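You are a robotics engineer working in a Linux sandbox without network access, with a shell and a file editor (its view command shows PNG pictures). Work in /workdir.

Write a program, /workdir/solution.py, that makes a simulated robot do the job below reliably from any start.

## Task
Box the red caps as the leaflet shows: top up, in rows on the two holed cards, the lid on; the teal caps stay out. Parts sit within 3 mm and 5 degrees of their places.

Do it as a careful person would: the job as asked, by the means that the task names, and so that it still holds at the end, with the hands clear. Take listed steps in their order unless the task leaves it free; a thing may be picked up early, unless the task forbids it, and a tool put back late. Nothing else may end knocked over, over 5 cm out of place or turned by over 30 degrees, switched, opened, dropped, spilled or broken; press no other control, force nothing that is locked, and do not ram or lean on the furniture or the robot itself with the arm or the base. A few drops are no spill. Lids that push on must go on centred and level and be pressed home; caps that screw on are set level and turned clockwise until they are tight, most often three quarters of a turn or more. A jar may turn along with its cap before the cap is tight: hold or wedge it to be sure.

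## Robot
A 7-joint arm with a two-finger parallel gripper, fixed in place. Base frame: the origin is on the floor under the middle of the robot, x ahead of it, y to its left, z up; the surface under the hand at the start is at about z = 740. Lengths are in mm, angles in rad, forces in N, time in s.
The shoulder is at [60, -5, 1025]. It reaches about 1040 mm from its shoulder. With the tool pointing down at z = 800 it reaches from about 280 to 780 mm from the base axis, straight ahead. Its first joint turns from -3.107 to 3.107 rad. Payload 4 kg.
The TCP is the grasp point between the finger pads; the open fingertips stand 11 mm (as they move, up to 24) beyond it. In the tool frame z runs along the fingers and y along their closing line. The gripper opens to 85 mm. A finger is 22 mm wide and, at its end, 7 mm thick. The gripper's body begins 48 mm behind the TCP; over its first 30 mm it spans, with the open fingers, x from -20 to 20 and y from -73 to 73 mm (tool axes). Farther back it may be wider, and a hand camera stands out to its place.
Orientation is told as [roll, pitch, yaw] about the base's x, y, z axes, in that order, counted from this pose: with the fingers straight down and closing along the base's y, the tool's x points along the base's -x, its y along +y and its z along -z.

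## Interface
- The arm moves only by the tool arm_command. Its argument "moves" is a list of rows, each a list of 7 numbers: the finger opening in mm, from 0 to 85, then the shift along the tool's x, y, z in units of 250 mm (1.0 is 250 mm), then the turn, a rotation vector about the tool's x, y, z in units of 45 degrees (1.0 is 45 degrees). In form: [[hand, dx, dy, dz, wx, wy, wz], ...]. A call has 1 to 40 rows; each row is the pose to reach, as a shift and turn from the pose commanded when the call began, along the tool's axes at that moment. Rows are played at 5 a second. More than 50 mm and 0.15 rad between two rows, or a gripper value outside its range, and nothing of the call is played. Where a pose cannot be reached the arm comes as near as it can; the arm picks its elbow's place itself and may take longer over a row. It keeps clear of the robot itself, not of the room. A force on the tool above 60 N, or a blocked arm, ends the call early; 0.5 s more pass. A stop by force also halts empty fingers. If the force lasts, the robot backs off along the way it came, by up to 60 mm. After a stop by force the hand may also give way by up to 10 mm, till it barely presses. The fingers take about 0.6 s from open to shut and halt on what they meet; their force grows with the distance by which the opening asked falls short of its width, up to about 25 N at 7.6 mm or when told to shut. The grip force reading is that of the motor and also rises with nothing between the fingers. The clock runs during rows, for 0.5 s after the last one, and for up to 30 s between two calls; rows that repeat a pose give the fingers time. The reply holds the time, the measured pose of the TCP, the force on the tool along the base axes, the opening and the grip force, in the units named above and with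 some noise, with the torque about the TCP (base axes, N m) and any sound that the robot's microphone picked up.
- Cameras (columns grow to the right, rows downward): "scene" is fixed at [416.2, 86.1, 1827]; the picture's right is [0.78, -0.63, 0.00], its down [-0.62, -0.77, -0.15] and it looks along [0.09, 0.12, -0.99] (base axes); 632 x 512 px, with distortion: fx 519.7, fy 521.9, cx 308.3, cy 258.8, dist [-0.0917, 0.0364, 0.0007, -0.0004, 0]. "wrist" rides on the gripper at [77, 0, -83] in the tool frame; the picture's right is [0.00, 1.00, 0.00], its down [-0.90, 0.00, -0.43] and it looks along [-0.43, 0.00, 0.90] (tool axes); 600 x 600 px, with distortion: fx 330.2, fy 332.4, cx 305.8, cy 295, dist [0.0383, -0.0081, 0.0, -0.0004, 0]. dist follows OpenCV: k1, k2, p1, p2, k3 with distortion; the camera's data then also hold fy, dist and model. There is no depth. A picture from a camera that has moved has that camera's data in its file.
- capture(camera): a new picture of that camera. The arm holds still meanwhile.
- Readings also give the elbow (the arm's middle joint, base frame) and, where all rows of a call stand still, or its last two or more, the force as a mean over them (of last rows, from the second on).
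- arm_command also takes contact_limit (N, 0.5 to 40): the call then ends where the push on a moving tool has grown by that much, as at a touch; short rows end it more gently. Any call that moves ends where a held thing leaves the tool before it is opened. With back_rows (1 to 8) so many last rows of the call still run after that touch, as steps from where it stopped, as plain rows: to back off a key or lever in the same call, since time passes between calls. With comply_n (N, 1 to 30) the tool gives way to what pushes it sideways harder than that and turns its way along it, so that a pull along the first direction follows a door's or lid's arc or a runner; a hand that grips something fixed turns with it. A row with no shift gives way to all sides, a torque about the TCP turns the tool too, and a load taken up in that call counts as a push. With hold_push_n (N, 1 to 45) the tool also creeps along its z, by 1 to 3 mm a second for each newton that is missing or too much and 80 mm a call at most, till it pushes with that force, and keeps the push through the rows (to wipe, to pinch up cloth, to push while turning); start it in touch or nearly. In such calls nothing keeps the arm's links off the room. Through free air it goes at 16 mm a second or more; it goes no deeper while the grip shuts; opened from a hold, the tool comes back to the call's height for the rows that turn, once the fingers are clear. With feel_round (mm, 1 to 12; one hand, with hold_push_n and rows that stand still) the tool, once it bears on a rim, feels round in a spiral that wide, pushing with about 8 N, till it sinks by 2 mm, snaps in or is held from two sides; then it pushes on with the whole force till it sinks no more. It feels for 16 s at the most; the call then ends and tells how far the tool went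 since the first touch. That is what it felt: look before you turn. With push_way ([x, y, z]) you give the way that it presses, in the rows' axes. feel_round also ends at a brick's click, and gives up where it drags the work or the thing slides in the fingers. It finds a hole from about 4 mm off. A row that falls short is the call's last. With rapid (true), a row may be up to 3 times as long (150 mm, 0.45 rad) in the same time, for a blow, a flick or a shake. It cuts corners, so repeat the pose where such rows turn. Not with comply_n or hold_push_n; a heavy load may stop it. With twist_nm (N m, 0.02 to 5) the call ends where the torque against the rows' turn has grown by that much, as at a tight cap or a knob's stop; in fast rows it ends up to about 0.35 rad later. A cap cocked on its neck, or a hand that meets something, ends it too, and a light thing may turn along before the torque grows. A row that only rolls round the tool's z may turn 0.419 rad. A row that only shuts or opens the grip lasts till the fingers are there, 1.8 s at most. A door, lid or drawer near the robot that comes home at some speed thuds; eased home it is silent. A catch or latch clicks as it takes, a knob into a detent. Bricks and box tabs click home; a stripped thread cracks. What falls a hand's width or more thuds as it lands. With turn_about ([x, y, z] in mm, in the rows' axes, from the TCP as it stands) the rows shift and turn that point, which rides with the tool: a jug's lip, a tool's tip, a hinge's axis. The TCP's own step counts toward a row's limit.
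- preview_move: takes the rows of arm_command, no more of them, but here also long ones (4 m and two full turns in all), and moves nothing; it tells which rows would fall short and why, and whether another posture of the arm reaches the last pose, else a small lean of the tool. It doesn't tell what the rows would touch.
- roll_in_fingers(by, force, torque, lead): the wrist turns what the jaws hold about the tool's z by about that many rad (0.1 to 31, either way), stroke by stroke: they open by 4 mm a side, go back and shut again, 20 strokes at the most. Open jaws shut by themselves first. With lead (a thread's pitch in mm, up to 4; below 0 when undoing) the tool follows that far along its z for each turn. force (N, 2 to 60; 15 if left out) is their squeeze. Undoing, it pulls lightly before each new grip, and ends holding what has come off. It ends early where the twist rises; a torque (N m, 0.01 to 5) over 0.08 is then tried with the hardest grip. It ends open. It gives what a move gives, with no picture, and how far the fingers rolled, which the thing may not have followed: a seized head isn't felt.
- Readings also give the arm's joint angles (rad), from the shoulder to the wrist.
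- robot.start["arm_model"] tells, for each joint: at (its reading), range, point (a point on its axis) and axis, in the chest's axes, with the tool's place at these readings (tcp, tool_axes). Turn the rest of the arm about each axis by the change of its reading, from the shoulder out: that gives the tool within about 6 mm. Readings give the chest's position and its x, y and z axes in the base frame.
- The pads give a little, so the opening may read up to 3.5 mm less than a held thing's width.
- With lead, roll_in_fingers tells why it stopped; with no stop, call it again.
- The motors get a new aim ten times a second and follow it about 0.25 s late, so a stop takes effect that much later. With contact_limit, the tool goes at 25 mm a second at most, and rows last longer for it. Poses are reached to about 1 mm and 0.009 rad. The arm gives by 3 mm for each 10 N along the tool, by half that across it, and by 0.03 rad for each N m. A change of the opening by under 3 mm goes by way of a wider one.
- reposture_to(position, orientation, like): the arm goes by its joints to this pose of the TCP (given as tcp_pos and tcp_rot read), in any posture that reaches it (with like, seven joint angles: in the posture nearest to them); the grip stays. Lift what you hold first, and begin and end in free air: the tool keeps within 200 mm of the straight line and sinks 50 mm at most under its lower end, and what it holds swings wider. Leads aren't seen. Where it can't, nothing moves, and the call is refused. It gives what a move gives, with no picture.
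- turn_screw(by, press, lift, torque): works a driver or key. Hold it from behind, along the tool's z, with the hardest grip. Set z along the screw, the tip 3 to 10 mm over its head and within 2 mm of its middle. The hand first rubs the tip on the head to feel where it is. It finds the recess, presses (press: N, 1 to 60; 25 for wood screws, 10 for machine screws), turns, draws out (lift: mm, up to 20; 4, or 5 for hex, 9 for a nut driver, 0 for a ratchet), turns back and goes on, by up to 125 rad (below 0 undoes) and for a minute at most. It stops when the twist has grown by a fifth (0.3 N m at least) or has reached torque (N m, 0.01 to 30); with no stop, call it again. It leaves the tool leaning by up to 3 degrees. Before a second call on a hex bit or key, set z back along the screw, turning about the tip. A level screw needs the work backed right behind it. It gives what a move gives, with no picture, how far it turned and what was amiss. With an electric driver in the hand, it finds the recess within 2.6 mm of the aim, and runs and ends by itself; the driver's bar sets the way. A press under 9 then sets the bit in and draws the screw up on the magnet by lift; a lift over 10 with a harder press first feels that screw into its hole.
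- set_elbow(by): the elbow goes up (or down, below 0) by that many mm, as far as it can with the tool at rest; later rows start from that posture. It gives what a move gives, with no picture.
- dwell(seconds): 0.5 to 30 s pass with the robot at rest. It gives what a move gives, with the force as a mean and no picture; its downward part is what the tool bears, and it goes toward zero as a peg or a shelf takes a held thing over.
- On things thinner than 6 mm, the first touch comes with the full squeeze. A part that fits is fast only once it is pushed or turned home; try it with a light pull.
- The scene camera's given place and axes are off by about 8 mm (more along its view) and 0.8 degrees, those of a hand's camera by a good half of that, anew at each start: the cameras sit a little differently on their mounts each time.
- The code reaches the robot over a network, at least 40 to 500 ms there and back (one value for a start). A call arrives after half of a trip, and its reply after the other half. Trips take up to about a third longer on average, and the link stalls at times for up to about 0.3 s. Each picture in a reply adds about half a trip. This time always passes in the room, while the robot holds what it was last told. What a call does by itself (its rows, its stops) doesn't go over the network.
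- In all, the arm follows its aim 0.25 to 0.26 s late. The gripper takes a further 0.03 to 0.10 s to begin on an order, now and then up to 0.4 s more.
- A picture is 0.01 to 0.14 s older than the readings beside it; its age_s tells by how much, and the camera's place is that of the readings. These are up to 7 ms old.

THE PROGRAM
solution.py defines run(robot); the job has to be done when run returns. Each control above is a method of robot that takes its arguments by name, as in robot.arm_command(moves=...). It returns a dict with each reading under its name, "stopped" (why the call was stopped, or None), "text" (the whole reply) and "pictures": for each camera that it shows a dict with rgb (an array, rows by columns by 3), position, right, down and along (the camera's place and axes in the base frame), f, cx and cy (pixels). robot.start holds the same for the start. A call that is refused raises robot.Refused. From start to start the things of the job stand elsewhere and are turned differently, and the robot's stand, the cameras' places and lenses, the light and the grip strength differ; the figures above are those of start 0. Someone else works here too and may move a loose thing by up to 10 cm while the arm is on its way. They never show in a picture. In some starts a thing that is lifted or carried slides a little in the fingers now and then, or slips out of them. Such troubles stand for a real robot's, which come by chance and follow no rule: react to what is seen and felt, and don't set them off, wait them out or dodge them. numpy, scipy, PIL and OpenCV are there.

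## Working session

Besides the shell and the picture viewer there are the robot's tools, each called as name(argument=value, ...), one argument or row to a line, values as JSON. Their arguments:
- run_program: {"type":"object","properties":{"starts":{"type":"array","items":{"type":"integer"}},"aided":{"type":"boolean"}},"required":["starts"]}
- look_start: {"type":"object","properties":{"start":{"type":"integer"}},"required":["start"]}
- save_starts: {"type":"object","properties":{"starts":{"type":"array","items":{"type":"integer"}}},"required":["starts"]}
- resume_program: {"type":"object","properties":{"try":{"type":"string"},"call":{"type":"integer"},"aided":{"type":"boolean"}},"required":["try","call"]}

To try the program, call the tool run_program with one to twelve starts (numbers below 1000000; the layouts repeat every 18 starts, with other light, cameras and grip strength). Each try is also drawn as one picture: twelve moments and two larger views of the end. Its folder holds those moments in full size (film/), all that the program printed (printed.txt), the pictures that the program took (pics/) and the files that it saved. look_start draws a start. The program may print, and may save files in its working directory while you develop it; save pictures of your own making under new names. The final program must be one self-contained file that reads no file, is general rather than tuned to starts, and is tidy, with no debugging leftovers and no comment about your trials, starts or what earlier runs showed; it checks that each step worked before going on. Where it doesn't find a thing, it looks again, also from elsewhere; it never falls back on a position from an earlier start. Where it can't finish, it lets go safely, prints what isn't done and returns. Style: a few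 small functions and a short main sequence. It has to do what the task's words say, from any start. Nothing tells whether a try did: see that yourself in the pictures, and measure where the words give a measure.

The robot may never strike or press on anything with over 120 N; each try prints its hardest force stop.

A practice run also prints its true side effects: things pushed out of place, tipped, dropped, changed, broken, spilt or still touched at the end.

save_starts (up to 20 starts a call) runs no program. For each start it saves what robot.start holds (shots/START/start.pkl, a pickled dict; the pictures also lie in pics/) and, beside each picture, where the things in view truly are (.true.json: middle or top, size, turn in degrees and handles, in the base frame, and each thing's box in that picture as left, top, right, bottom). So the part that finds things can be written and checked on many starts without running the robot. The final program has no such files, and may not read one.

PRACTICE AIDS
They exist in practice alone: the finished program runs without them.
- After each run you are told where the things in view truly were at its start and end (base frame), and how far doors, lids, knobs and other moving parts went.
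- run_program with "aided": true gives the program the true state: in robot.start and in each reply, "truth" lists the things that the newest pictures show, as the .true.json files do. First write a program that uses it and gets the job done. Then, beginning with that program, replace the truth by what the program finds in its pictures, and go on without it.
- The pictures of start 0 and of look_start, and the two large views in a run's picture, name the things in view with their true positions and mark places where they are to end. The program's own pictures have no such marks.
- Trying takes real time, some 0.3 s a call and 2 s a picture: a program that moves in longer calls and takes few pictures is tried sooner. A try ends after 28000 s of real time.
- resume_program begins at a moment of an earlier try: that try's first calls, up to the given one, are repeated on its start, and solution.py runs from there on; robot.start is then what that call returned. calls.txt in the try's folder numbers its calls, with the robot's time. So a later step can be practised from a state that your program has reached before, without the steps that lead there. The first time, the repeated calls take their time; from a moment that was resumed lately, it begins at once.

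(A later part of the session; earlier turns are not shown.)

run_program(
  starts=[66,67,68,69,70,71,72,73,74,75,76,77],
)

```text
start 66: the program ran to its end; ended at 996 s after 595 calls; force stops 0; side effects: none; picture: runs/020_start66/film.png
truly, at the start (base frame, mm): cap carton middle [577.0, 183.0, 767.0], turned -88.0 degrees; holed card middle [742.0, 408.0, 752.0], turned -91.0 degrees; drained cap middle [522.0, 401.0, 754.0], turned 139.0 degrees; drained cap middle [391.0, 249.0, 750.0], turned -175.0 degrees; drained cap middle [676.0, 522.0, 750.0], turned -85.0 degrees; drained cap middle [592.0, 543.0, 750.0], turned 155.0 degrees; drained cap middle [471.0, 547.0, 750.0], turned -122.0 degrees; drained cap middle [443.0, 187.0, 750.0], turned 139.0 degrees; drained cap middle [320.0, 343.0, 750.0], turned 5.0 degrees; drained cap middle [581.0, 434.0, 754.0], turned 27.0 degrees; holed card middle [754.0, -24.0, 752.0], turned -89.0 degrees; drained cap middle [307.0, 4.0, 750.0], turned 66.0 degrees; drained cap middle [587.0, -42.0, 754.0], turned -1.0 degrees; drained cap middle [576.0, 16.0, 754.0], turned 30.0 degrees; drained cap middle [375.0, -64.0, 750.0], turned 160.0 degrees; drained cap middle [774.0, -149.0, 750.0], turned -139.0 degrees
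truly, at the end (base frame, mm): carton lid middle [579.0, 183.0, 798.0], turned -87.0 degrees; drained cap middle [574.0, 342.0, 754.0], turned 110.0 degrees; draining tray middle [575.0, -35.0, 746.0], turned -90.0 degrees; draining tray middle [575.0, 395.0, 746.0], turned -90.0 degrees; cap packing leaflet middle [934.0, 165.0, 873.0], turned -91.0 degrees
Done: both cards and all 16 red caps are in the carton, and the lid is on.

start 67: the program ran to its end; ended at 1165 s after 585 calls; force stops 0; side effects: none; picture: runs/020_start67/film.png
truly, at the start (base frame, mm): cap carton middle [580.0, 261.0, 767.0], turned -92.0 degrees; holed card middle [751.0, 496.0, 752.0], turned -90.0 degrees; drained cap middle [634.0, 435.0, 754.0], turned 168.0 degrees; drained cap middle [339.0, 545.0, 750.0], turned 131.0 degrees; drained cap middle [376.0, 264.0, 750.0], turned 89.0 degrees; drained cap middle [410.0, 595.0, 750.0], turned 58.0 degrees; drained cap middle [449.0, 387.0, 750.0], turned -55.0 degrees; drained cap middle [489.0, 661.0, 750.0], turned -104.0 degrees; drained cap middle [373.0, 371.0, 750.0], turned -132.0 degrees; drained cap middle [464.0, 329.0, 750.0], turned 108.0 degrees; holed card middle [757.0, 65.0, 752.0], turned -88.0 degrees; drained cap middle [512.0, 129.0, 754.0], turned -168.0 degrees; drained cap middle [428.0, 4.0, 750.0], turned -123.0 degrees; drained cap middle [616.0, -117.0, 750.0], turned -88.0 degrees; drained cap middle [631.0, 34.0, 754.0], turned 123.0 degrees; drained cap middle [450.0, -55.0, 750.0], turned -4.0 degrees
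truly, at the end (base frame, mm): cap carton middle [581.0, 262.0, 767.0], turned -93.0 degrees; carton lid middle [580.0, 262.0, 798.0], turned -93.0 degrees; drained cap middle [522.0, 65.0, 754.0], turned -50.0 degrees; draining tray middle [575.0, 65.0, 746.0], turned -90.0 degrees; drained cap middle [574.0, 442.0, 754.0], turned 110.0 degrees; draining tray middle [575.0, 495.0, 746.0], turned -90.0 degrees; cap packing leaflet middle [943.0, 285.0, 873.0], turned -89.0 degrees
Done: both cards and all 16 red caps are in the carton, and the lid is on.

start 68: the program ran to its end; ended at 943 s after 526 calls; force stops 0; side effects: none; picture: runs/020_start68/film.png
truly, at the start (base frame, mm): cap carton middle [560.0, 205.0, 767.0], turned -90.0 degrees; holed card middle [757.0, 395.0, 752.0], turned -92.0 degrees; drained cap middle [333.0, 323.0, 750.0], turned -23.0 degrees; drained cap middle [580.0, 414.0, 754.0], turned 28.0 degrees; drained cap middle [392.0, 122.0, 750.0], turned 93.0 degrees; drained cap middle [661.0, 570.0, 750.0], turned -162.0 degrees; drained cap middle [397.0, 494.0, 750.0], turned -142.0 degrees; drained cap middle [521.0, 530.0, 750.0], turned 58.0 degrees; drained cap middle [640.0, 445.0, 754.0], turned -155.0 degrees; drained cap middle [627.0, 343.0, 754.0], turned -130.0 degrees; holed card middle [751.0, -28.0, 752.0], turned -92.0 degrees; drained cap middle [598.0, -50.0, 754.0], turned 67.0 degrees; drained cap middle [402.0, -43.0, 750.0], turned 90.0 degrees; drained cap middle [445.0, -123.0, 750.0], turned -139.0 degrees; drained cap middle [603.0, -200.0, 750.0], turned -20.0 degrees; drained cap middle [444.0, 185.0, 750.0], turned -64.0 degrees
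truly, at the end (base frame, mm): carton lid middle [561.0, 207.0, 798.0], turned -90.0 degrees; drained cap middle [574.0, 342.0, 754.0], turned 110.0 degrees; drained cap middle [522.0, -35.0, 754.0], turned -50.0 degrees; draining tray middle [575.0, -35.0, 746.0], turned -90.0 degrees; draining tray middle [575.0, 395.0, 746.0], turned -90.0 degrees; cap packing leaflet middle [930.0, 131.0, 873.0], turned -90.0 degrees
Done: both cards and all 16 red caps are in the carton, and the lid is on.

start 69: the program ran to its end; ended at 957 s after 591 calls; force stops 0; side effects: none; picture: runs/020_start69/film.png
truly, at the start (base frame, mm): cap carton middle [448.0, 116.0, 767.0], turned 167.0 degrees; holed card middle [808.0, 373.0, 752.0], turned -94.0 degrees; drained cap middle [571.0, 502.0, 750.0], turned -116.0 degrees; drained cap middle [675.0, 295.0, 754.0], turned -165.0 degrees; drained cap middle [536.0, 230.0, 750.0], turned 91.0 degrees; drained cap middle [682.0, 356.0, 754.0], turned 24.0 degrees; drained cap middle [638.0, 118.0, 750.0], turned 131.0 degrees; drained cap middle [700.0, 489.0, 750.0], turned -122.0 degrees; drained cap middle [415.0, 266.0, 750.0], turned -93.0 degrees; drained cap middle [642.0, 514.0, 750.0], turned -106.0 degrees; holed card middle [827.0, -152.0, 752.0], turned -96.0 degrees; drained cap middle [392.0, -58.0, 750.0], turned -46.0 degrees; drained cap middle [686.0, -56.0, 754.0], turned -157.0 degrees; drained cap middle [618.0, 42.0, 750.0], turned 149.0 degrees; drained cap middle [454.0, 2.0, 750.0], turned 8.0 degrees; drained cap middle [721.0, -240.0, 750.0], turned 23.0 degrees
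truly, at the end (base frame, mm): carton lid middle [448.0, 116.0, 798.0], turned -13.0 degrees; drained cap middle [572.0, -85.0, 754.0], turned -50.0 degrees; drained cap middle [624.0, 292.0, 754.0], turned 110.0 degrees; draining tray middle [625.0, -85.0, 746.0], turned -90.0 degrees; draining tray middle [625.0, 345.0, 746.0], turned -90.0 degrees
Trouble: the card could not be picked up.
Done: both cards and all 16 red caps are in the carton, and the lid is on.

start 70: the program ran to its end; ended at 1121 s after 614 calls; force stops 0; side effects: none; picture: runs/020_start70/film.png
truly, at the start (base frame, mm): cap carton middle [572.0, 230.0, 767.0], turned -95.0 degrees; holed card middle [757.0, 445.0, 752.0], turned -92.0 degrees; drained cap middle [735.0, 606.0, 750.0], turned -37.0 degrees; drained cap middle [369.0, 310.0, 750.0], turned 23.0 degrees; drained cap middle [511.0, 410.0, 754.0], turned -92.0 degrees; drained cap middle [446.0, 571.0, 750.0], turned 35.0 degrees; drained cap middle [380.0, 394.0, 750.0], turned 41.0 degrees; drained cap middle [551.0, 612.0, 750.0], turned 126.0 degrees; drained cap middle [507.0, 488.0, 754.0], turned 145.0 degrees; drained cap middle [639.0, 417.0, 754.0], turned -68.0 degrees; holed card middle [747.0, 8.0, 752.0], turned -91.0 degrees; drained cap middle [459.0, 310.0, 750.0], turned 144.0 degrees; drained cap middle [421.0, 48.0, 750.0], turned 72.0 degrees; drained cap middle [366.0, -76.0, 750.0], turned 172.0 degrees; drained cap middle [616.0, -41.0, 754.0], turned -19.0 degrees; drained cap middle [701.0, -117.0, 750.0], turned 5.0 degrees
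truly, at the end (base frame, mm): cap carton middle [575.0, 230.0, 767.0], turned -95.0 degrees; carton lid middle [575.0, 230.0, 798.0], turned -95.0 degrees; drained cap middle [574.0, 392.0, 754.0], turned 110.0 degrees; drained cap middle [522.0, 15.0, 754.0], turned -50.0 degrees; draining tray middle [575.0, 15.0, 746.0], turned -90.0 degrees; draining tray middle [575.0, 445.0, 746.0], turned -90.0 degrees; cap packing leaflet middle [934.0, 230.0, 873.0], turned -90.0 degrees
Trouble: a cap slipped out of the fingers.
Done: both cards and all 16 red caps are in the carton, and the lid is on.

start 71: the program ran to its end; ended at 1051 s after 562 calls; force stops 0; side effects: none; picture: runs/020_start71/film.png
truly, at the start (base frame, mm): cap carton middle [573.0, 260.0, 767.0], turned -86.0 degrees; holed card middle [757.0, 491.0, 752.0], turned -97.0 degrees; drained cap middle [515.0, 493.0, 754.0], turned 176.0 degrees; drained cap middle [392.0, 411.0, 750.0], turned 151.0 degrees; drained cap middle [369.0, 468.0, 750.0], turned 124.0 degrees; drained cap middle [459.0, 324.0, 750.0], turned -16.0 degrees; drained cap middle [572.0, 653.0, 750.0], turned -33.0 degrees; drained cap middle [465.0, 379.0, 750.0], turned -39.0 degrees; drained cap middle [510.0, 549.0, 754.0], turned -117.0 degrees; drained cap middle [424.0, 633.0, 750.0], turned -154.0 degrees; holed card middle [757.0, 93.0, 752.0], turned -92.0 degrees; drained cap middle [401.0, 134.0, 750.0], turned -156.0 degrees; drained cap middle [390.0, 312.0, 750.0], turned 124.0 degrees; drained cap middle [434.0, 250.0, 750.0], turned -74.0 degrees; drained cap middle [797.0, -49.0, 750.0], turned 139.0 degrees; drained cap middle [391.0, 78.0, 750.0], turned 16.0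 degrees
truly, at the end (base frame, mm): carton lid middle [573.0, 260.0, 798.0], turned -86.0 degrees; drained cap middle [522.0, 65.0, 754.0], turned -50.0 degrees; draining tray middle [575.0, 65.0, 746.0], turned -90.0 degrees; drained cap middle [574.0, 442.0, 754.0], turned 110.0 degrees; draining tray middle [575.0, 495.0, 746.0], turned -90.0 degrees; cap packing leaflet middle [943.0, 296.0, 873.0], turned -90.0 degrees
Done: both cards and all 16 red caps are in the carton, and the lid is on.

start 72: the program ran to its end; ended at 983 s after 511 calls; force stops 0; side effects: none; picture: runs/020_start72/film.png
truly, at the start (base frame, mm): cap carton middle [578.0, 199.0, 767.0], turned -88.0 degrees; holed card middle [753.0, 420.0, 752.0], turned -90.0 degrees; drained cap middle [406.0, 285.0, 750.0], turned -3.0 degrees; drained cap middle [454.0, 145.0, 750.0], turned -42.0 degrees; drained cap middle [643.0, 440.0, 754.0], turned -115.0 degrees; drained cap middle [377.0, 349.0, 750.0], turned -172.0 degrees; drained cap middle [377.0, 475.0, 750.0], turned -73.0 degrees; drained cap middle [636.0, 561.0, 750.0], turned -30.0 degrees; drained cap middle [519.0, 506.0, 750.0], turned 137.0 degrees; drained cap middle [874.0, 419.0, 750.0], turned -174.0 degrees; holed card middle [747.0, 0.0, 752.0], turned -91.0 degrees; drained cap middle [617.0, -101.0, 754.0], turned 48.0 degrees; drained cap middle [375.0, -50.0, 750.0], turned -12.0 degrees; drained cap middle [453.0, -1.0, 750.0], turned -119.0 degrees; drained cap middle [379.0, 112.0, 750.0], turned 16.0 degrees; drained cap middle [411.0, -160.0, 750.0], turned 179.0 degrees
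truly, at the end (base frame, mm): cap carton middle [578.0, 199.0, 767.0], turned -88.0 degrees; carton lid middle [578.0, 200.0, 798.0], turned -88.0 degrees; drained cap middle [574.0, 342.0, 754.0], turned 110.0 degrees; drained cap middle [522.0, -35.0, 754.0], turned -50.0 degrees; draining tray middle [575.0, -35.0, 746.0], turned -90.0 degrees; draining tray middle [575.0, 395.0, 746.0], turned -90.0 degrees; cap packing leaflet middle [942.0, 132.0, 873.0], turned -90.0 degrees
Done: both cards and all 16 red caps are in the carton, and the lid is on.

start 73: the program ran to its end; ended at 1012 s after 518 calls; force stops 0; side effects: none; picture: runs/020_start73/film.png
truly, at the start (base frame, mm): cap carton middle [621.0, 63.0, 767.0], turned 94.0 degrees; holed card middle [800.0, 268.0, 752.0], turned -94.0 degrees; drained cap middle [561.0, 265.0, 754.0], turned -91.0 degrees; drained cap middle [734.0, 467.0, 750.0], turned 39.0 degrees; drained cap middle [476.0, -2.0, 750.0], turned -33.0 degrees; drained cap middle [402.0, 113.0, 750.0], turned 133.0 degrees; drained cap middle [408.0, 221.0, 750.0], turned 49.0 degrees; drained cap middle [679.0, 298.0, 754.0], turned -121.0 degrees; drained cap middle [612.0, 483.0, 750.0], turned -39.0 degrees; drained cap middle [347.0, 237.0, 750.0], turned 42.0 degrees; holed card middle [798.0, -121.0, 752.0], turned -90.0 degrees; drained cap middle [477.0, 136.0, 750.0], turned -40.0 degrees; drained cap middle [516.0, -224.0, 750.0], turned -159.0 degrees; drained cap middle [363.0, -103.0, 750.0], turned 69.0 degrees; drained cap middle [639.0, -280.0, 750.0], turned -47.0 degrees; drained cap middle [455.0, -216.0, 750.0], turned 166.0 degrees
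truly, at the end (base frame, mm): cap carton middle [620.0, 63.0, 767.0], turned 93.0 degrees; carton lid middle [621.0, 63.0, 798.0], turned -87.0 degrees; drained cap middle [572.0, -135.0, 754.0], turned -50.0 degrees; draining tray middle [625.0, -135.0, 746.0], turned -90.0 degrees; drained cap middle [624.0, 242.0, 754.0], turned 110.0 degrees; draining tray middle [625.0, 295.0, 746.0], turned -90.0 degrees; cap packing leaflet middle [982.0, 86.0, 873.0], turned -90.0 degrees
Done: both cards and all 16 red caps are in the carton, and the lid is on.

start 74: the program ran to its end; ended at 792 s after 501 calls; force stops 0; side effects: none; picture: runs/020_start74/film.png
truly, at the start (base frame, mm): cap carton middle [555.0, 179.0, 767.0], turned -91.0 degrees; holed card middle [760.0, 400.0, 752.0], turned -90.0 degrees; drained cap middle [398.0, 399.0, 750.0], turned -10.0 degrees; drained cap middle [475.0, 459.0, 750.0], turned 162.0 degrees; drained cap middle [538.0, 519.0, 750.0], turned -34.0 degrees; drained cap middle [563.0, 424.0, 754.0], turned -110.0 degrees; drained cap middle [439.0, 169.0, 750.0], turned -158.0 degrees; drained cap middle [409.0, 345.0, 750.0], turned 3.0 degrees; drained cap middle [637.0, 389.0, 754.0], turned -171.0 degrees; drained cap middle [634.0, 339.0, 754.0], turned -131.0 degrees; holed card middle [757.0, -35.0, 752.0], turned -88.0 degrees; drained cap middle [430.0, 56.0, 750.0], turned 60.0 degrees; drained cap middle [354.0, 41.0, 750.0], turned 57.0 degrees; drained cap middle [431.0, -138.0, 750.0], turned -154.0 degrees; drained cap middle [642.0, -99.0, 754.0], turned 1.0 degrees; drained cap middle [445.0, -65.0, 750.0], turned 2.0 degrees
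truly, at the end (base frame, mm): cap carton middle [557.0, 180.0, 767.0], turned -91.0 degrees; carton lid middle [556.0, 179.0, 798.0], turned -91.0 degrees; drained cap middle [526.0, -31.0, 754.0], turned -49.0 degrees; drained cap middle [581.0, 339.0, 754.0], turned 109.0 degrees; draining tray middle [579.0, -30.0, 746.0], turned -89.0 degrees; draining tray middle [583.0, 392.0, 746.0], turned -91.0 degrees; cap packing leaflet middle [934.0, 180.0, 873.0], turned -90.0 degrees
Done: both cards and all 16 red caps are in the carton, and the lid is on.

start 75: the program ran to its end; ended at 1017 s after 539 calls; force stops 0; side effects: none; picture: runs/020_start75/film.png
truly, at the start (base frame, mm): cap carton middle [622.0, 60.0, 767.0], turned -92.0 degrees; holed card middle [812.0, 289.0, 752.0], turned -89.0 degrees; drained cap middle [749.0, 440.0, 750.0], turned 96.0 degrees; drained cap middle [606.0, 309.0, 754.0], turned -29.0 degrees; drained cap middle [573.0, 245.0, 754.0], turned -10.0 degrees; drained cap middle [443.0, 237.0, 750.0], turned 149.0 degrees; drained cap middle [501.0, 289.0, 750.0], turned 59.0 degrees; drained cap middle [677.0, 304.0, 754.0], turned -99.0 degrees; drained cap middle [465.0, 140.0, 750.0], turned -104.0 degrees; drained cap middle [489.0, 359.0, 750.0], turned 89.0 degrees; holed card middle [801.0, -109.0, 752.0], turned -83.0 degrees; drained cap middle [423.0, -91.0, 750.0], turned 0.0 degrees; drained cap middle [459.0, -15.0, 750.0], turned 52.0 degrees; drained cap middle [460.0, 89.0, 750.0], turned 91.0 degrees; drained cap middle [671.0, -283.0, 750.0], turned 93.0 degrees; drained cap middle [664.0, -202.0, 754.0], turned -57.0 degrees
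truly, at the end (base frame, mm): cap carton middle [622.0, 61.0, 767.0], turned -93.0 degrees; carton lid middle [623.0, 61.0, 798.0], turned -92.0 degrees; drained cap middle [572.0, -135.0, 754.0], turned -50.0 degrees; draining tray middle [625.0, -135.0, 746.0], turned -90.0 degrees; drained cap middle [624.0, 242.0, 754.0], turned 110.0 degrees; draining tray middle [625.0, 295.0, 746.0], turned -90.0 degrees; cap packing leaflet middle [990.0, 96.0, 873.0], turned -91.0 degrees
Done: both cards and all 16 red caps are in the carton, and the lid is on.

start 76: the program ran to its end; ended at 929 s after 555 calls; force stops 0; side effects: none; picture: runs/020_start76/film.png
truly, at the start (base frame, mm): cap carton middle [567.0, 263.0, 767.0], turned -93.0 degrees; holed card middle [780.0, 528.0, 752.0], turned -73.0 degrees; drained cap middle [378.0, 511.0, 750.0], turned -174.0 degrees; drained cap middle [489.0, 638.0, 750.0], turned -88.0 degrees; drained cap middle [415.0, 586.0, 750.0], turned -42.0 degrees; drained cap middle [581.0, 644.0, 750.0], turned -64.0 degrees; drained cap middle [379.0, 339.0, 750.0], turned 158.0 degrees; drained cap middle [442.0, 307.0, 750.0], turned -50.0 degrees; drained cap middle [549.0, 497.0, 754.0], turned 127.0 degrees; drained cap middle [554.0, 556.0, 754.0], turned -85.0 degrees; holed card middle [757.0, 83.0, 752.0], turned -92.0 degrees; drained cap middle [459.0, 208.0, 750.0], turned -143.0 degrees; drained cap middle [582.0, 90.0, 754.0], turned -141.0 degrees; drained cap middle [388.0, -42.0, 750.0], turned -173.0 degrees; drained cap middle [629.0, -91.0, 750.0], turned -155.0 degrees; drained cap middle [643.0, 78.0, 754.0], turned -54.0 degrees
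truly, at the end (base frame, mm): cap carton middle [570.0, 264.0, 767.0], turned -93.0 degrees; carton lid middle [571.0, 265.0, 798.0], turned -93.0 degrees; drained cap middle [522.0, 65.0, 754.0], turned -50.0 degrees; draining tray middle [575.0, 65.0, 746.0], turned -90.0 degrees; drained cap middle [574.0, 442.0, 754.0], turned 110.0 degrees; draining tray middle [575.0, 495.0, 746.0], turned -90.0 degrees; cap packing leaflet middle [938.0, 198.0, 873.0], turned -89.0 degrees
Trouble: the lid is not where it was.
Done: both cards and all 16 red caps are in the carton, and the lid is on.

start 77: the program ran to its end; ended at 940 s after 475 calls; force stops 0; side effects: none; picture: runs/020_start77/film.png
truly, at the start (base frame, mm): cap carton middle [557.0, 107.0, 767.0], turned -91.0 degrees; holed card middle [752.0, 339.0, 752.0], turned -85.0 degrees; drained cap middle [628.0, 310.0, 754.0], turned 110.0 degrees; drained cap middle [582.0, 464.0, 750.0], turned 7.0 degrees; drained cap middle [581.0, 374.0, 754.0], turned -132.0 degrees; drained cap middle [510.0, 401.0, 754.0], turned 18.0 degrees; drained cap middle [365.0, 283.0, 750.0], turned 139.0 degrees; drained cap middle [665.0, 515.0, 750.0], turned -9.0 degrees; drained cap middle [412.0, 457.0, 750.0], turned 107.0 degrees; drained cap middle [377.0, 366.0, 750.0], turned 87.0 degrees; holed card middle [777.0, -204.0, 752.0], turned 180.0 degrees; drained cap middle [590.0, -231.0, 750.0], turned 150.0 degrees; drained cap middle [428.0, -130.0, 750.0], turned -147.0 degrees; drained cap middle [401.0, 201.0, 750.0], turned -164.0 degrees; drained cap middle [780.0, -53.0, 750.0], turned -11.0 degrees; drained cap middle [636.0, -38.0, 754.0], turned -82.0 degrees
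truly, at the end (base frame, mm): carton lid middle [560.0, 106.0, 798.0], turned -91.0 degrees; drained cap middle [522.0, -85.0, 754.0], turned -50.0 degrees; draining tray middle [575.0, -85.0, 746.0], turned -90.0 degrees; drained cap middle [574.0, 292.0, 754.0], turned 110.0 degrees; draining tray middle [575.0, 345.0, 746.0], turned -90.0 degrees; cap packing leaflet middle [934.0, 130.0, 873.0], turned -90.0 degrees
Done: both cards and all 16 red caps are in the carton, and the lid is on.
```

```bash
cd /workdir && timeout 560 python3 dev/verify.py 20 66 67 68 69 70 71 72 73 74 75 76 77
```

```text
(20, 66) layer1 301_wrist.png agree 0.95 max 1.4 mean 0.6  layer2 618_wrist.png agree 0.89 max 1.4 mean 0.8
(20, 67) layer1 301_wrist.png agree 0.90 max 1.4 mean 0.8  layer2 610_wrist.png agree 0.82 max 0.8 mean 0.6
(20, 68) layer1 296_wrist.png agree 0.92 max 1.9 mean 1.2  layer2 550_wrist.png agree 0.80 max 1.7 mean 0.8
(20, 69) layer1 333_wrist.png agree 0.93 max 1.2 mean 0.7  layer2 617_wrist.png agree 0.87 max 1.0 mean 0.4
(20, 70) layer1 327_wrist.png agree 0.90 max 1.3 mean 1.0  layer2 645_wrist.png agree 0.85 max 1.5 mean 0.5
(20, 71) layer1 296_wrist.png agree 0.93 max 1.2 mean 0.7  layer2 589_wrist.png agree 0.82 max 1.0 mean 0.6
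(20, 72) layer1 287_wrist.png agree 0.94 max 1.4 mean 0.8  layer2 539_wrist.png agree 0.85 max 1.3 mean 0.8
(20, 73) layer1 285_wrist.png agree 0.91 max 1.7 mean 0.7  layer2 541_wrist.png agree 0.86 max 1.1 mean 0.8
(20, 74) layer1 282_wrist.png agree 0.91 max 1.4 mean 0.7  layer2 524_wrist.png agree 0.80 max 1.1 mean 0.7
(20, 75) layer1 309_wrist.png agree 0.94 max 1.9 mean 1.0  layer2 566_wrist.png agree 0.88 max 0.7 mean 0.5
(20, 76) layer1 279_wrist.png agree 0.94 max 0.8 mean 0.4  layer2 582_wrist.png agree 0.84 max 1.0 mean 0.5
(20, 77) layer1 261_wrist.png agree 0.95 max 1.5 mean 0.8  layer2 502_wrist.png agree 0.88 max 1.4 mean 0.9
```

```bash
cd /workdir && cat solution.py | sed -n 1,520p
```

```text
"""Boxes the red caps: card, two rows of caps, card, two rows of caps, lid.

Things are measured by fitting their edges in the hand camera's pictures.
Lengths are in mm, angles in rad, poses in the base frame.
"""
import copy
from collections import namedtuple
from contextlib import suppress
from functools import lru_cache

import cv2
import numpy as np
from scipy.spatial.transform import Rotation

UP = np.array([0.0, 0.0, 1.0])
DOWN_AXES = np.diag([-1.0, 1.0, -1.0])
RED, TEAL, BROWN, LIGHT = range(4)      # picture channels in which edges are sought

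# The robot.
SHOULDER = np.array([60.0, 0.0, 1025.0])
WRIST_TO_TCP = 309.0
CAMERA_AT = np.array([77.0, 0.0, -83.3])
CAMERA_AXES = np.array([[0, 1, 0], [-0.903, 0, -0.4296], [-0.4296, 0, 0.903]]).T
WORKSPACE = np.array([[200.0, -700.0], [980.0, 900.0]])
NOMINAL_TABLE = 740.0
MOST_TROUBLES = 16

# The parts. Each has its origin in the middle of its underside and x along its length.
CAP_RADIUS, CAP_HEIGHT = 15.25, 21.0
CARD_FACE, HOLE_FLOOR, HOLE_RADIUS = 6.0, 2.4, 16.7
HOLE_XS, HOLE_Y = (-55.5, -20.5, 20.5, 55.5), 26.0
WALL, FLOOR, RIM = 3.5, 4.3, 54.0
OPENING = (80.0, 61.0)
LID_FACE = 19.0
LID_HEIGHT = RIM + WALL - LID_FACE      # of its lower edge, once it is on
FIN_HEIGHT = 21.0
TRAY_FLOOR = 4.0


class Trouble(Exception):
    """A step did not work."""


class CartonMoved(Trouble):
    """The carton has been found in another place."""


# ---------------------------------------------------------------- geometry

def turn(vector):
    return Rotation.from_rotvec(vector).as_matrix()


def rotvec(matrix):
    return Rotation.from_matrix(matrix).as_rotvec()


def unit(v):
    return v / (np.linalg.norm(v, axis=-1, keepdims=True) + 1e-12)


def wrap(angle):
    return (angle + np.pi) % (2 * np.pi) - np.pi


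def bearing(v):
    return np.arctan2(v[1], v[0])


def apart(a, b):
    """The distance of two points as seen from above."""
    return np.hypot(a[0] - b[0], a[1] - b[1])


class Pose(namedtuple("Pose", "p R")):
    def __matmul__(self, other):
        return Pose(self.p + self.R @ other.p, self.R @ other.R)

    def inverse(self):
        return Pose(-self.R.T @ self.p, self.R.T)

    def points(self, local):
        return self.p + np.asarray(local, float) @ self.R.T

    def shifted(self, by):
        return Pose(self.p + by, self.R)

    def lifted_to(self, level):
        return self.shifted(max(level - self.p[2], 0) * UP)

    def tilt(self):
        return np.arccos(np.clip(self.R[2, 2], -1, 1))


def flat(p, yaw=0.0):
    return Pose(np.array(p, float), turn(yaw * UP))


def hand_axes(heading, lean=0.0):
    """Tool axes with the camera on the heading's side and the fingers leaning that way."""
    return turn((heading + np.pi) * UP) @ turn([0, lean, 0]) @ DOWN_AXES


def heading_of(R):
    return bearing(R[:, 1]) + np.pi / 2


def rectangle(a, b, z, x=0.0):
    return np.array([[x + a, -b, z], [x + a, b, z], [x - a, b, z], [x - a, -b, z]], float)


def circle(r, z, x=0.0, y=0.0, n=32):
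    t = np.arange(n) * 2 * np.pi / n
    return np.c_[x + r * np.cos(t), y + r * np.sin(t), np.full(n, z)]


def block(a, b, height):
    return np.vstack([rectangle(a, b, 0), rectangle(a, b, height)])


def along_loop(loop, spacing):
    """Points spread evenly along a closed polygon, and its direction at each."""
    steps = np.roll(loop, -1, 0) - loop
    lengths = np.linalg.norm(steps, axis=1)
    ends = np.cumsum(lengths)
    s = np.arange(spacing / 2, ends[-1], spacing)
    i = np.searchsorted(ends, s)
    return loop[i] + steps[i] * (1 - (ends[i] - s) / lengths[i])[:, None], unit(steps[i])


# A shape has a convex body, whose outline shows in one channel, and loops drawn on its
# top. Seen from above, a loop has its lighter side on the left.
Shape = namedtuple("Shape", "name body channel loops top")
HOLES = [(x, y) for y in (HOLE_Y, -HOLE_Y) for x in HOLE_XS]
CAP = Shape("cap", np.vstack([circle(15.35, 0), circle(15.2, 18.5), circle(14.7, 19.9),
                              circle(13.4, 20.7)]), RED, [], CAP_HEIGHT)
TEAL_CAP = CAP._replace(channel=TEAL)
CAP_TOP = CAP._replace(body=circle(14.8, 19.9))
CARD = Shape("card", block(78, 59, CARD_FACE), BROWN,
             [circle(HOLE_RADIUS, CARD_FACE, x, y)[::-1] for x, y in HOLES], CARD_FACE)
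CARD_HOLES = CARD._replace(channel=None)
CARTON = Shape("carton", block(83.5, 64.5, RIM), BROWN, [rectangle(*OPENING, RIM)[::-1]], RIM)
LID = Shape("lid", block(88.4, 69.3, LID_FACE), BROWN,
            [rectangle(31, 11, LID_FACE, x) for x in (-46, 46)], LID_FACE)
TRAY = Shape("tray", block(89, 89, 12), BROWN, [rectangle(89, 89, 12)], 12.0)


class Thing:
    def __init__(self, shape, pose):
        self.shape, self.pose = shape, pose

    def body(self):
        return self.pose.points(self.shape.body)

    def middle(self):
        return self.pose.points([0, 0, self.shape.top / 2])

    def set_axes(self, axes):
        """Turns the thing about its middle."""
        self.pose = Pose(self.middle() - axes[:, 2] * self.shape.top / 2, axes)

    def beyond(self, place):
        """How far a place lies outside the thing's ground plan."""
        return np.max(np.abs(self.pose.inverse().points(place)[:2]) - self.shape.body.max(0)[:2])


def card_height(layer):
    return FLOOR + layer * (HOLE_FLOOR + CAP_HEIGHT)


def fingertip(gap):
    """How far the fingertips stand beyond the TCP at this opening."""
    return np.sqrt(57.5 ** 2 - (gap / 2 - 5.7) ** 2) - 33.2


def hand_blocks(gap):
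    """The gripper as convex blocks in the tool frame."""
    g, t = gap / 2, fingertip(gap)
    profiles = [(11, [(g, t), (g + 7.5, t), (g + 7.5, t - 38), (g, t - 38)]),
                (8, [(g + 7, t - 6), (g + 12, t - 10), (g + 15, t - 38), (g + 7, t - 38)]),
                (8, [(g + 15, t - 37), (g + 31, t - 46), (68, -70), (g + 15, -70)]),
                (19, [(g + 1, t - 44), (g + 13, t - 44), (24, -72), (6, -72)]),
                (20, [(0, -56), (30, -56), (40, -75), (0, -75)])]
    return [np.array([(x, side * y, z) for x in (-half, half) for y, z in profile], float)
            for half, profile in profiles for side in (-1, 1)]


# ---------------------------------------------------------------- pictures

# How far a thing may be off when it is measured: three shifts and three turns.
LYING = (20, 20, 0.5, 1e-4, 1e-4, 0.2)
STANDING = (20, 20, 3, 1e-4, 1e-4, 1e-4)
LEVEL = (20, 20, 0.01, 1e-4, 1e-4, 1e-4)
FALLEN = (20, 20, 20, 0.3, 0.3, 0.3)


class View:
    """A picture of the hand camera. `mount` is the camera's error on its mount."""

    def __init__(self, picture, tcp, gap, mount):
        axes = np.array([picture["right"], picture["down"], picture["along"]]).T
        axes = Rotation.from_matrix(axes).as_matrix()
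        self.given = Pose(tcp + axes @ CAMERA_AXES.T @ CAMERA_AT, axes)
        self.hand = Pose(tcp, Rotation.from_matrix(axes @ CAMERA_AXES.T).as_matrix())
        self.mount = mount
        self.focal = np.array([picture["f"], picture.get("fy", picture["f"])])
        self.centre = np.array([picture["cx"], picture["cy"]])
        self.dist = np.array(picture.get("dist", np.zeros(5)), float)
        self.rgb = picture["rgb"].astype(np.float32)
        r, g, b = cv2.split(self.rgb)
        redness = 120 * np.tanh((r - 2 * g + b) / 100)      # levels off, so highlights make no edge
        tealness = 120 * np.tanh((b + g - 2 * r) / 150)
        self.channels = np.dstack([redness, tealness, r - b, (r + g + b) / 3])
        r, g, b = cv2.split(cv2.GaussianBlur(self.rgb, (0, 0), 0.8))
        self.patches = {RED: (r - g > 0.42 * (r + 10)) & (r - b > 0.38 * (r + 10)) & (g - b < 0.25 * r),
                        TEAL: (b - r > 0.45 * (b + 10)) & (g - r > 0.38 * (g + 10))}
        self.free = np.zeros(r.shape, bool)
        self.free[4:-4, 4:-4] = True
        self.free &= ~self.covered([self.hand.points(corners) for corners in hand_blocks(gap)], 9)

    @property
    def camera(self):
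        return self.given @ Pose(self.mount[:3], turn(self.mount[3:]))

    def project(self, points):
        q = self.camera.inverse().points(points)
        x, y = np.moveaxis(np.clip(q[..., :2] / np.maximum(q[..., 2:], 1), -1.6, 1.6), -1, 0)
        k1, k2, p1, p2, k3 = self.dist
        rr = x * x + y * y
        k = 1 + rr * (k1 + rr * (k2 + rr * k3))
        bent = np.stack([x * k + 2 * p1 * x * y + p2 * (rr + 2 * x * x),
                         y * k + 2 * p2 * x * y + p1 * (rr + 2 * y * y)], -1)
        return bent * self.focal + self.centre

    def on_plane(self, pixel, z):
        lens = np.array([[self.focal[0], 0, self.centre[0]], [0, self.focal[1], self.centre[1]], [0, 0, 1]])
        xy = cv2.undistortPoints(np.array([[pixel]], float), lens, self.dist).ravel()
        camera = self.camera
        ray = camera.R @ [xy[0], xy[1], 1]
        return camera.p + ray * (z - camera.p[2]) / min(ray[2], -1e-3)

    def covered(self, bodies, margin=0):
        """The pixels that these convex bodies cover."""
        mask = np.zeros(self.rgb.shape[:2], np.uint8)
        for corners in bodies:
            cv2.fillConvexPoly(mask, cv2.convexHull(np.round(self.project(corners)).astype(np.int32)), 1)
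        return grown(mask, margin)

    def only(self, mask):
        """The same view, of which only these pixels count."""
        view = copy.copy(self)
        view.free = self.free & mask
        return view

    def without(self, things, margin):
        return self.only(~self.covered([thing.body() for thing in things], margin))

    def outline(self, corners):
        """Those corners of a convex body that make its outline."""
        q = self.camera.inverse().points(corners)
        xy = (q[:, :2] / np.maximum(q[:, 2:], 1)).astype(np.float32)
        return corners[cv2.convexHull(xy, clockwise=True, returnPoints=False).ravel()]


def grown(mask, margin):
    kernel = np.ones((2 * abs(margin) + 1,) * 2, np.uint8)
    return (cv2.dilate if margin > 0 else cv2.erode)(mask.astype(np.uint8), kernel) > 0


def sample(image, pixels, mode=cv2.INTER_LINEAR):
    return cv2.remap(image, pixels[..., 0].astype(np.float32), pixels[..., 1].astype(np.float32), mode)


def within(mask, pixels):
    return sample(mask.view(np.uint8), np.reshape(pixels, (-1,) + pixels.shape[-2:]), cv2.INTER_NEAREST) > 0


Edges = namedtuple("Edges", "points slopes misses found good on_loop")


def match_edges(view, thing, reach):
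    """Seeks the thing's edges up to `reach` pixels from where its pose puts them."""
    parts = [(thing.pose.points(loop), LIGHT) for loop in thing.shape.loops]
    if thing.shape.channel is not None:
        parts.append((view.outline(thing.body()), thing.shape.channel))
    runs = [along_loop(loop, 4.0 if thing.shape.loops else 1.5) for loop, _ in parts]
    points, ways = (np.vstack(column) for column in zip(*runs))
    channel = np.concatenate([np.full(len(run[0]), c) for run, (_, c) in zip(runs, parts)])
    pixels = view.project(points)
    seen = within(view.free, pixels)[0]
    points, ways, channel, pixels = points[seen], ways[seen], channel[seen], pixels[seen]
    if not len(points):
        return Edges(points, points, np.zeros(0), *np.zeros((3, 0), bool))
    jacobian = (view.project(points[:, None] + 0.1 * np.eye(3)) - pixels[:, None]) / 0.1
    tangent = unit(np.einsum("nk,nkj->nj", ways, jacobian))
    normal = np.c_[-tangent[:, 1], tangent[:, 0]]
    steps = np.arange(-reach - 1.5, reach + 1.6, 0.5)
    lines = pixels[:, None] + normal[:, None] * steps[:, None]
    rows = np.arange(len(points))
    profile = sum(sample(view.channels, lines + k * tangent[:, None], cv2.INTER_CUBIC)
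                  for k in (-1, 0, 1))[rows, :, channel] / 3
    fall, steps = profile[:, :-4] - profile[:, 4:], steps[2:-2]
    best = (fall * (1 - 0.4 * (steps / (reach + 1)) ** 2))[:, 1:-1].argmax(1) + 1
    a, b, c = (fall[rows, best + k] for k in (-1, 0, 1))
    peak = np.clip(0.25 * (a - c) / np.minimum(a - 2 * b + c, -1e-6), -1, 1)
    found = (b > np.where(channel < BROWN, 15, 6)) & (np.abs(peak) < 0.6)
    slopes, misses = np.einsum("nkj,nj->nk", jacobian, normal), steps[best] + peak
    allowed = np.maximum(1, 0.5 * np.linalg.norm(slopes, axis=1)) if thing.shape is CARTON else 1
    return Edges(points, slopes, misses, found, found & (np.abs(misses) < allowed), channel == LIGHT)


def fit(things, views, slack, reaches, axes=np.eye(3), calibrate=False):
    """Moves the things, and with `calibrate` the camera's mount, till their edges match."""
    size = 6 * len(things) + 6
    basis = np.kron(np.eye(2), axes)
    prior = np.r_[np.tile(slack, len(things)), np.repeat([5, 0.01] if calibrate else [1e-6, 1e-8], 3)] ** -2.0
    moved = np.zeros(size)
    for reach in reaches:
        terms = []
        for i, thing in enumerate(things):
            for view in views:
                e = match_edges(view, thing, reach)
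                points, slopes, camera = e.points[e.found], e.slopes[e.found], view.camera
                rows = np.hstack([np.c_[slopes, np.cross(points - thing.middle(), slopes)] @ basis,
                                  -slopes @ camera.R, -np.cross(points - camera.p, slopes) @ camera.R])
                terms.append((np.r_[6 * i:6 * i + 6, size - 6:size], rows, e.misses[e.found]))
        step = np.zeros(size)
        for scale in np.geomspace(reach, max(reach / 5, 0.4), 6):
            lhs, rhs = np.diag(prior), -prior * moved
            for index, rows, misses in terms:
                weighted = rows.T / (1 + ((rows @ step[index] - misses) / scale) ** 2) ** 2
                lhs[np.ix_(index, index)] += weighted @ rows
                rhs[index] += weighted @ misses
            step = np.linalg.solve(lhs, rhs)
        moved += step
        for i, thing in enumerate(things):
            change = basis @ step[6 * i:6 * i + 6]
            thing.pose = thing.pose.shifted(change[:3])
            thing.set_axes(turn(change[3:]) @ thing.pose.R)
        if calibrate:
            views[0].mount += step[-6:]


def agreement(thing, views):
    """The share of the thing's edges in view that lie where its pose puts them.

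    Its loops must agree by themselves too, and so must the carton's ends and its sides.
    """
    if not views:
        return 0.0
    edges = Edges(*map(np.concatenate, zip(*(match_edges(view, thing, 2) for view in views))))
    groups = [edges.good]
    if thing.shape.loops:
        groups.append(edges.good[edges.on_loop])
    if thing.shape is CARTON:
        x, y = (np.abs(thing.pose.inverse().points(edges.points)[:, :2]) - OPENING).T
        groups += [edges.good[x > y], edges.good[x <= y]]
    return min(group.mean() if len(group) >= 12 else 0.0 for group in groups)


def best_fit(shape, guesses, views, slack, reaches, axes=np.eye(3), enough=0.9):
    """Fits the shape from one guess after another. The best agreement, and that thing."""
    best = (0.0, None)
    for guess in guesses:
        thing = Thing(shape, guess)
        fit([thing], views, slack, reaches, axes)
        best = max(best, (agreement(thing, views), thing), key=lambda item: item[0])
        if best[0] > enough:
            break
    return best


def refit(thing, views, slack=LYING, reaches=(12, 6, 3, 2), least=0.6):
    """Measures a thing anew, at its last pose and round about. False, and no change, if it is not there."""
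    fits = [best_fit(thing.shape, [thing.pose], views, slack, some) for some in (reaches[-2:], reaches)]
    score, found = max(fits, key=lambda item: item[0])
    if score > least:
        thing.pose = found.pose
    return score > least


def cap_pixels(view, channel, z):
    """The middles of the patches of a colour that, at height z, are as wide as a cap."""
    solid = view.patches[channel].astype(np.uint8)
    contours, _ = cv2.findContours(solid, cv2.RETR_CCOMP, cv2.CHAIN_APPROX_SIMPLE)
    cv2.drawContours(solid, [c for c in contours if cv2.contourArea(c) < 400], -1, 1, -1)
    depth = cv2.GaussianBlur(cv2.distanceTransform(solid & view.free, cv2.DIST_L2, 5), (0, 0), 1.5)
    peaks = np.argwhere((depth >= cv2.dilate(depth, np.ones((7, 7)))) & (depth > 3))
    kept = []
    for row, column in sorted(peaks, key=lambda rc: -depth[rc[0], rc[1]]):
        spot = view.on_plane((column, row), z)
        radius = (depth[row, column] + 1) * view.camera.inverse().points(spot)[2] / view.focal[0]
        inside = np.all(spot[:2] > WORKSPACE[0]) and np.all(spot[:2] < WORKSPACE[1])
        if inside and 8 < radius < 24 and all(apart(spot, other) > 22 for other, _ in kept):
            kept.append((spot, np.array([column, row])))
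    return [pixel for _, pixel in kept]


def standing_caps(views, table):
    """A first guess at the red caps, which needs no exact camera."""
    caps = []
    for view in views:
        for pixel in cap_pixels(view, RED, table + 11):
            spot = view.on_plane(pixel, table + 11)
            if all(apart(spot, cap.pose.p) > 22 for cap in caps):
                caps.append(Thing(CAP, flat(spot - 10 * UP)))
    return caps


def cap_at(shape, view, pixel, views, table):
    """The cap that shows at a pixel, standing, upside down or on its side, and its agreement."""
    def guesses(attitudes, heights):
        return [Pose(view.on_plane(pixel, table + z) - R[:, 2] * CAP_HEIGHT / 2, R) for z in heights for R in attitudes]

    best = best_fit(shape, guesses([np.eye(3)], [12]), views, STANDING, (6, 4, 2))
    if best[0] < 0.8:
        attitudes = [np.eye(3)] + [turn(k * np.pi / 4 * UP) @ turn([0, np.pi / 2, 0]) for k in range(4)]
        fallen = best_fit(shape, guesses(attitudes, [14, 29, 44, 62]), views, FALLEN, (8, 5, 3, 2))
        if fallen[0] > best[0] + 0.08 and table + 6 < fallen[1].middle()[2] < table + 80:
            return fallen
    return best


def find_caps(shape, views, table):
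    """All caps of a colour that the views show."""
    caps = []
    for view in views:
        for pixel in cap_pixels(view, shape.channel, table + 11):
            if not view.covered([cap.body() for cap in caps], 2)[pixel[1], pixel[0]]:
                score, cap = cap_at(shape, view, pixel, views, table)
                if score > 0.5 and all(np.linalg.norm(cap.middle() - c.middle()) > 16 for c in caps):
                    caps.append(cap)
    return caps


def hollow(cap, views):
    """Whether the upper end of a standing cap is the open one, which is dark inside."""
    end = cap.pose @ flat([0, 0, CAP_HEIGHT * (cap.pose.R[2, 2] > 0)])
    rings = end.points([circle(r, 0) for r in (5, 8, 11, 14)])
    reds = [sample(view.rgb, view.project(rings))[..., 0] for view in views]
    return np.mean([np.percentile(red[:3], 25) < 0.57 * np.percentile(red, 90) for red in reds]) > 0.5


def edge_map(views, z, area, cell):
    """The direction of the brown and the light edges, as seen from above on the plane z."""
    x, y = np.meshgrid(*(np.arange(lo, hi, cell) for lo, hi in area.T))
    field, count = np.zeros(x.shape + (2, 2), np.float32), np.zeros(x.shape, np.float32)
    for view in views:
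        pixels = view.project(np.dstack([x, y, np.full(x.shape, z)]))
        image = cv2.GaussianBlur(sample(view.channels, pixels)[..., BROWN:], (0, 0), 0.7)
        seen = grown(within(view.free, pixels), -2)
        slope = np.stack(np.gradient(image, axis=(1, 0)), -1)
        field += seen[..., None, None] * slope / (np.linalg.norm(slope, axis=-1, keepdims=True) + 4)
        count += seen
    return field.reshape(x.shape + (4,)) / np.maximum(count, 1)[..., None]


def top_edges(shape, spacing):
    """Points on the edges of a shape's top, each with its weighted way to the lighter side,
    and the first of its two channels in an edge map."""
    for first, loops in ((0, [shape.body[-4:]]), (2, shape.loops)):
        points, ways = (np.vstack(column) for column in zip(*(along_loop(loop, spacing) for loop in loops)))
        yield points, np.cross(UP, ways) / len(points), first


def search(shape, views, z, cell=2.5, half=52):
    """All things of a shape that the views show lying flat at height z, the surest first."""
    field = np.pad(edge_map(views, z + shape.top, WORKSPACE, cell), ((half, half), (half, half), (0, 0)))
    yaws, scores = np.radians(np.arange(0, 180, 3)), []
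    for yaw in yaws:
        pattern = np.zeros((2 * half + 1, 2 * half + 1, 4), np.float32)
        for points, normals, k in top_edges(shape, cell):
            column, row = (np.round(points @ turn(yaw * UP)[:2].T / cell).astype(int) + half).T
            pattern[row, column, k:k + 2] = normals @ turn(yaw * UP)[:2].T
        scores.append(cv2.matchTemplate(field, pattern, cv2.TM_CCORR))
    best, best_yaw = np.max(scores, 0), yaws[np.argmax(scores, 0)]
    found, kept = [], []
    for _ in range(8):
        row, column = np.unravel_index(best.argmax(), best.shape)
        cv2.circle(best, (int(column), int(row)), int(40 / cell), -1, -1)
        guess = flat([*(WORKSPACE[0] + cell * np.array([column, row])), z], best_yaw[row, column])
        found.append(best_fit(shape, [guess], views, LYING, (5, 3, 2)))
    for score, thing in sorted(found, key=lambda item: -item[0]):
        if score > 0.55 and all(apart(thing.pose.p, other.pose.p) > 80 for other in kept):
            kept.append(thing)
    return kept


def search_fallen(shape, views, table, place, cell=2.5, layer=5.0):
    """A card or the lid near a place, however it leans, and its agreement.

    Many random poses climb toward the edges that the views show at each height.
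    """
    origin = np.r_[place[:2] - 280, table]
    area = np.array([origin[:2], origin[:2] + 560])
    volume = np.array([cv2.GaussianBlur(edge_map(views, table + z, area, cell), (0, 0), 0.8)
                       for z in np.arange(0, 140, layer)])
    limit = np.array(volume.shape[2::-1]) - 1

    def poses(guesses):
        """A guess is x, y, the height of the lowest corner, two tilts and the yaw."""
        R = (Rotation.from_rotvec(guesses[:, 3:] * [1, 1, 0]) * Rotation.from_rotvec(guesses[:, 5:] * UP)).as_matrix()
        return guesses[:, :3] - (R[:, 2] @ shape.body.T).min(1)[:, None] * UP, R

    def scores(guesses):
        p, R = poses(guesses)
        total = 0
        for points, normals, k in top_edges(shape, 12.0):
            cells = ((p - origin)[:, :, None] + R @ points.T) / np.array([cell, cell, layer])[:, None]
            x, y, z = np.clip(np.round(cells).astype(int), 0, limit[:, None]).transpose(1, 0, 2)
            total += np.einsum("npk,nkp->n", volume[z, y, x, k:k + 2], R[:, :2] @ normals.T)
        return total

    rng = np.random.default_rng(0)
    batches = [np.c_[rng.uniform(place[:2] - 170, place[:2] + 170, (20000, 2)), table + 56 * rng.random(20000) ** 3,
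                     rng.normal(0, 0.35, (20000, 2)), rng.uniform(0, np.pi, 20000)] for _ in range(15)]
    guesses = np.vstack([batch[np.argsort(-scores(batch))[:60]] for batch in batches])
    for spread in np.geomspace(1, 0.15, 24):
        tries = guesses + spread * rng.normal(size=(16,) + guesses.shape) * [7, 7, 7, 0.14, 0.14, 0.1]
        tries[0] = guesses
```

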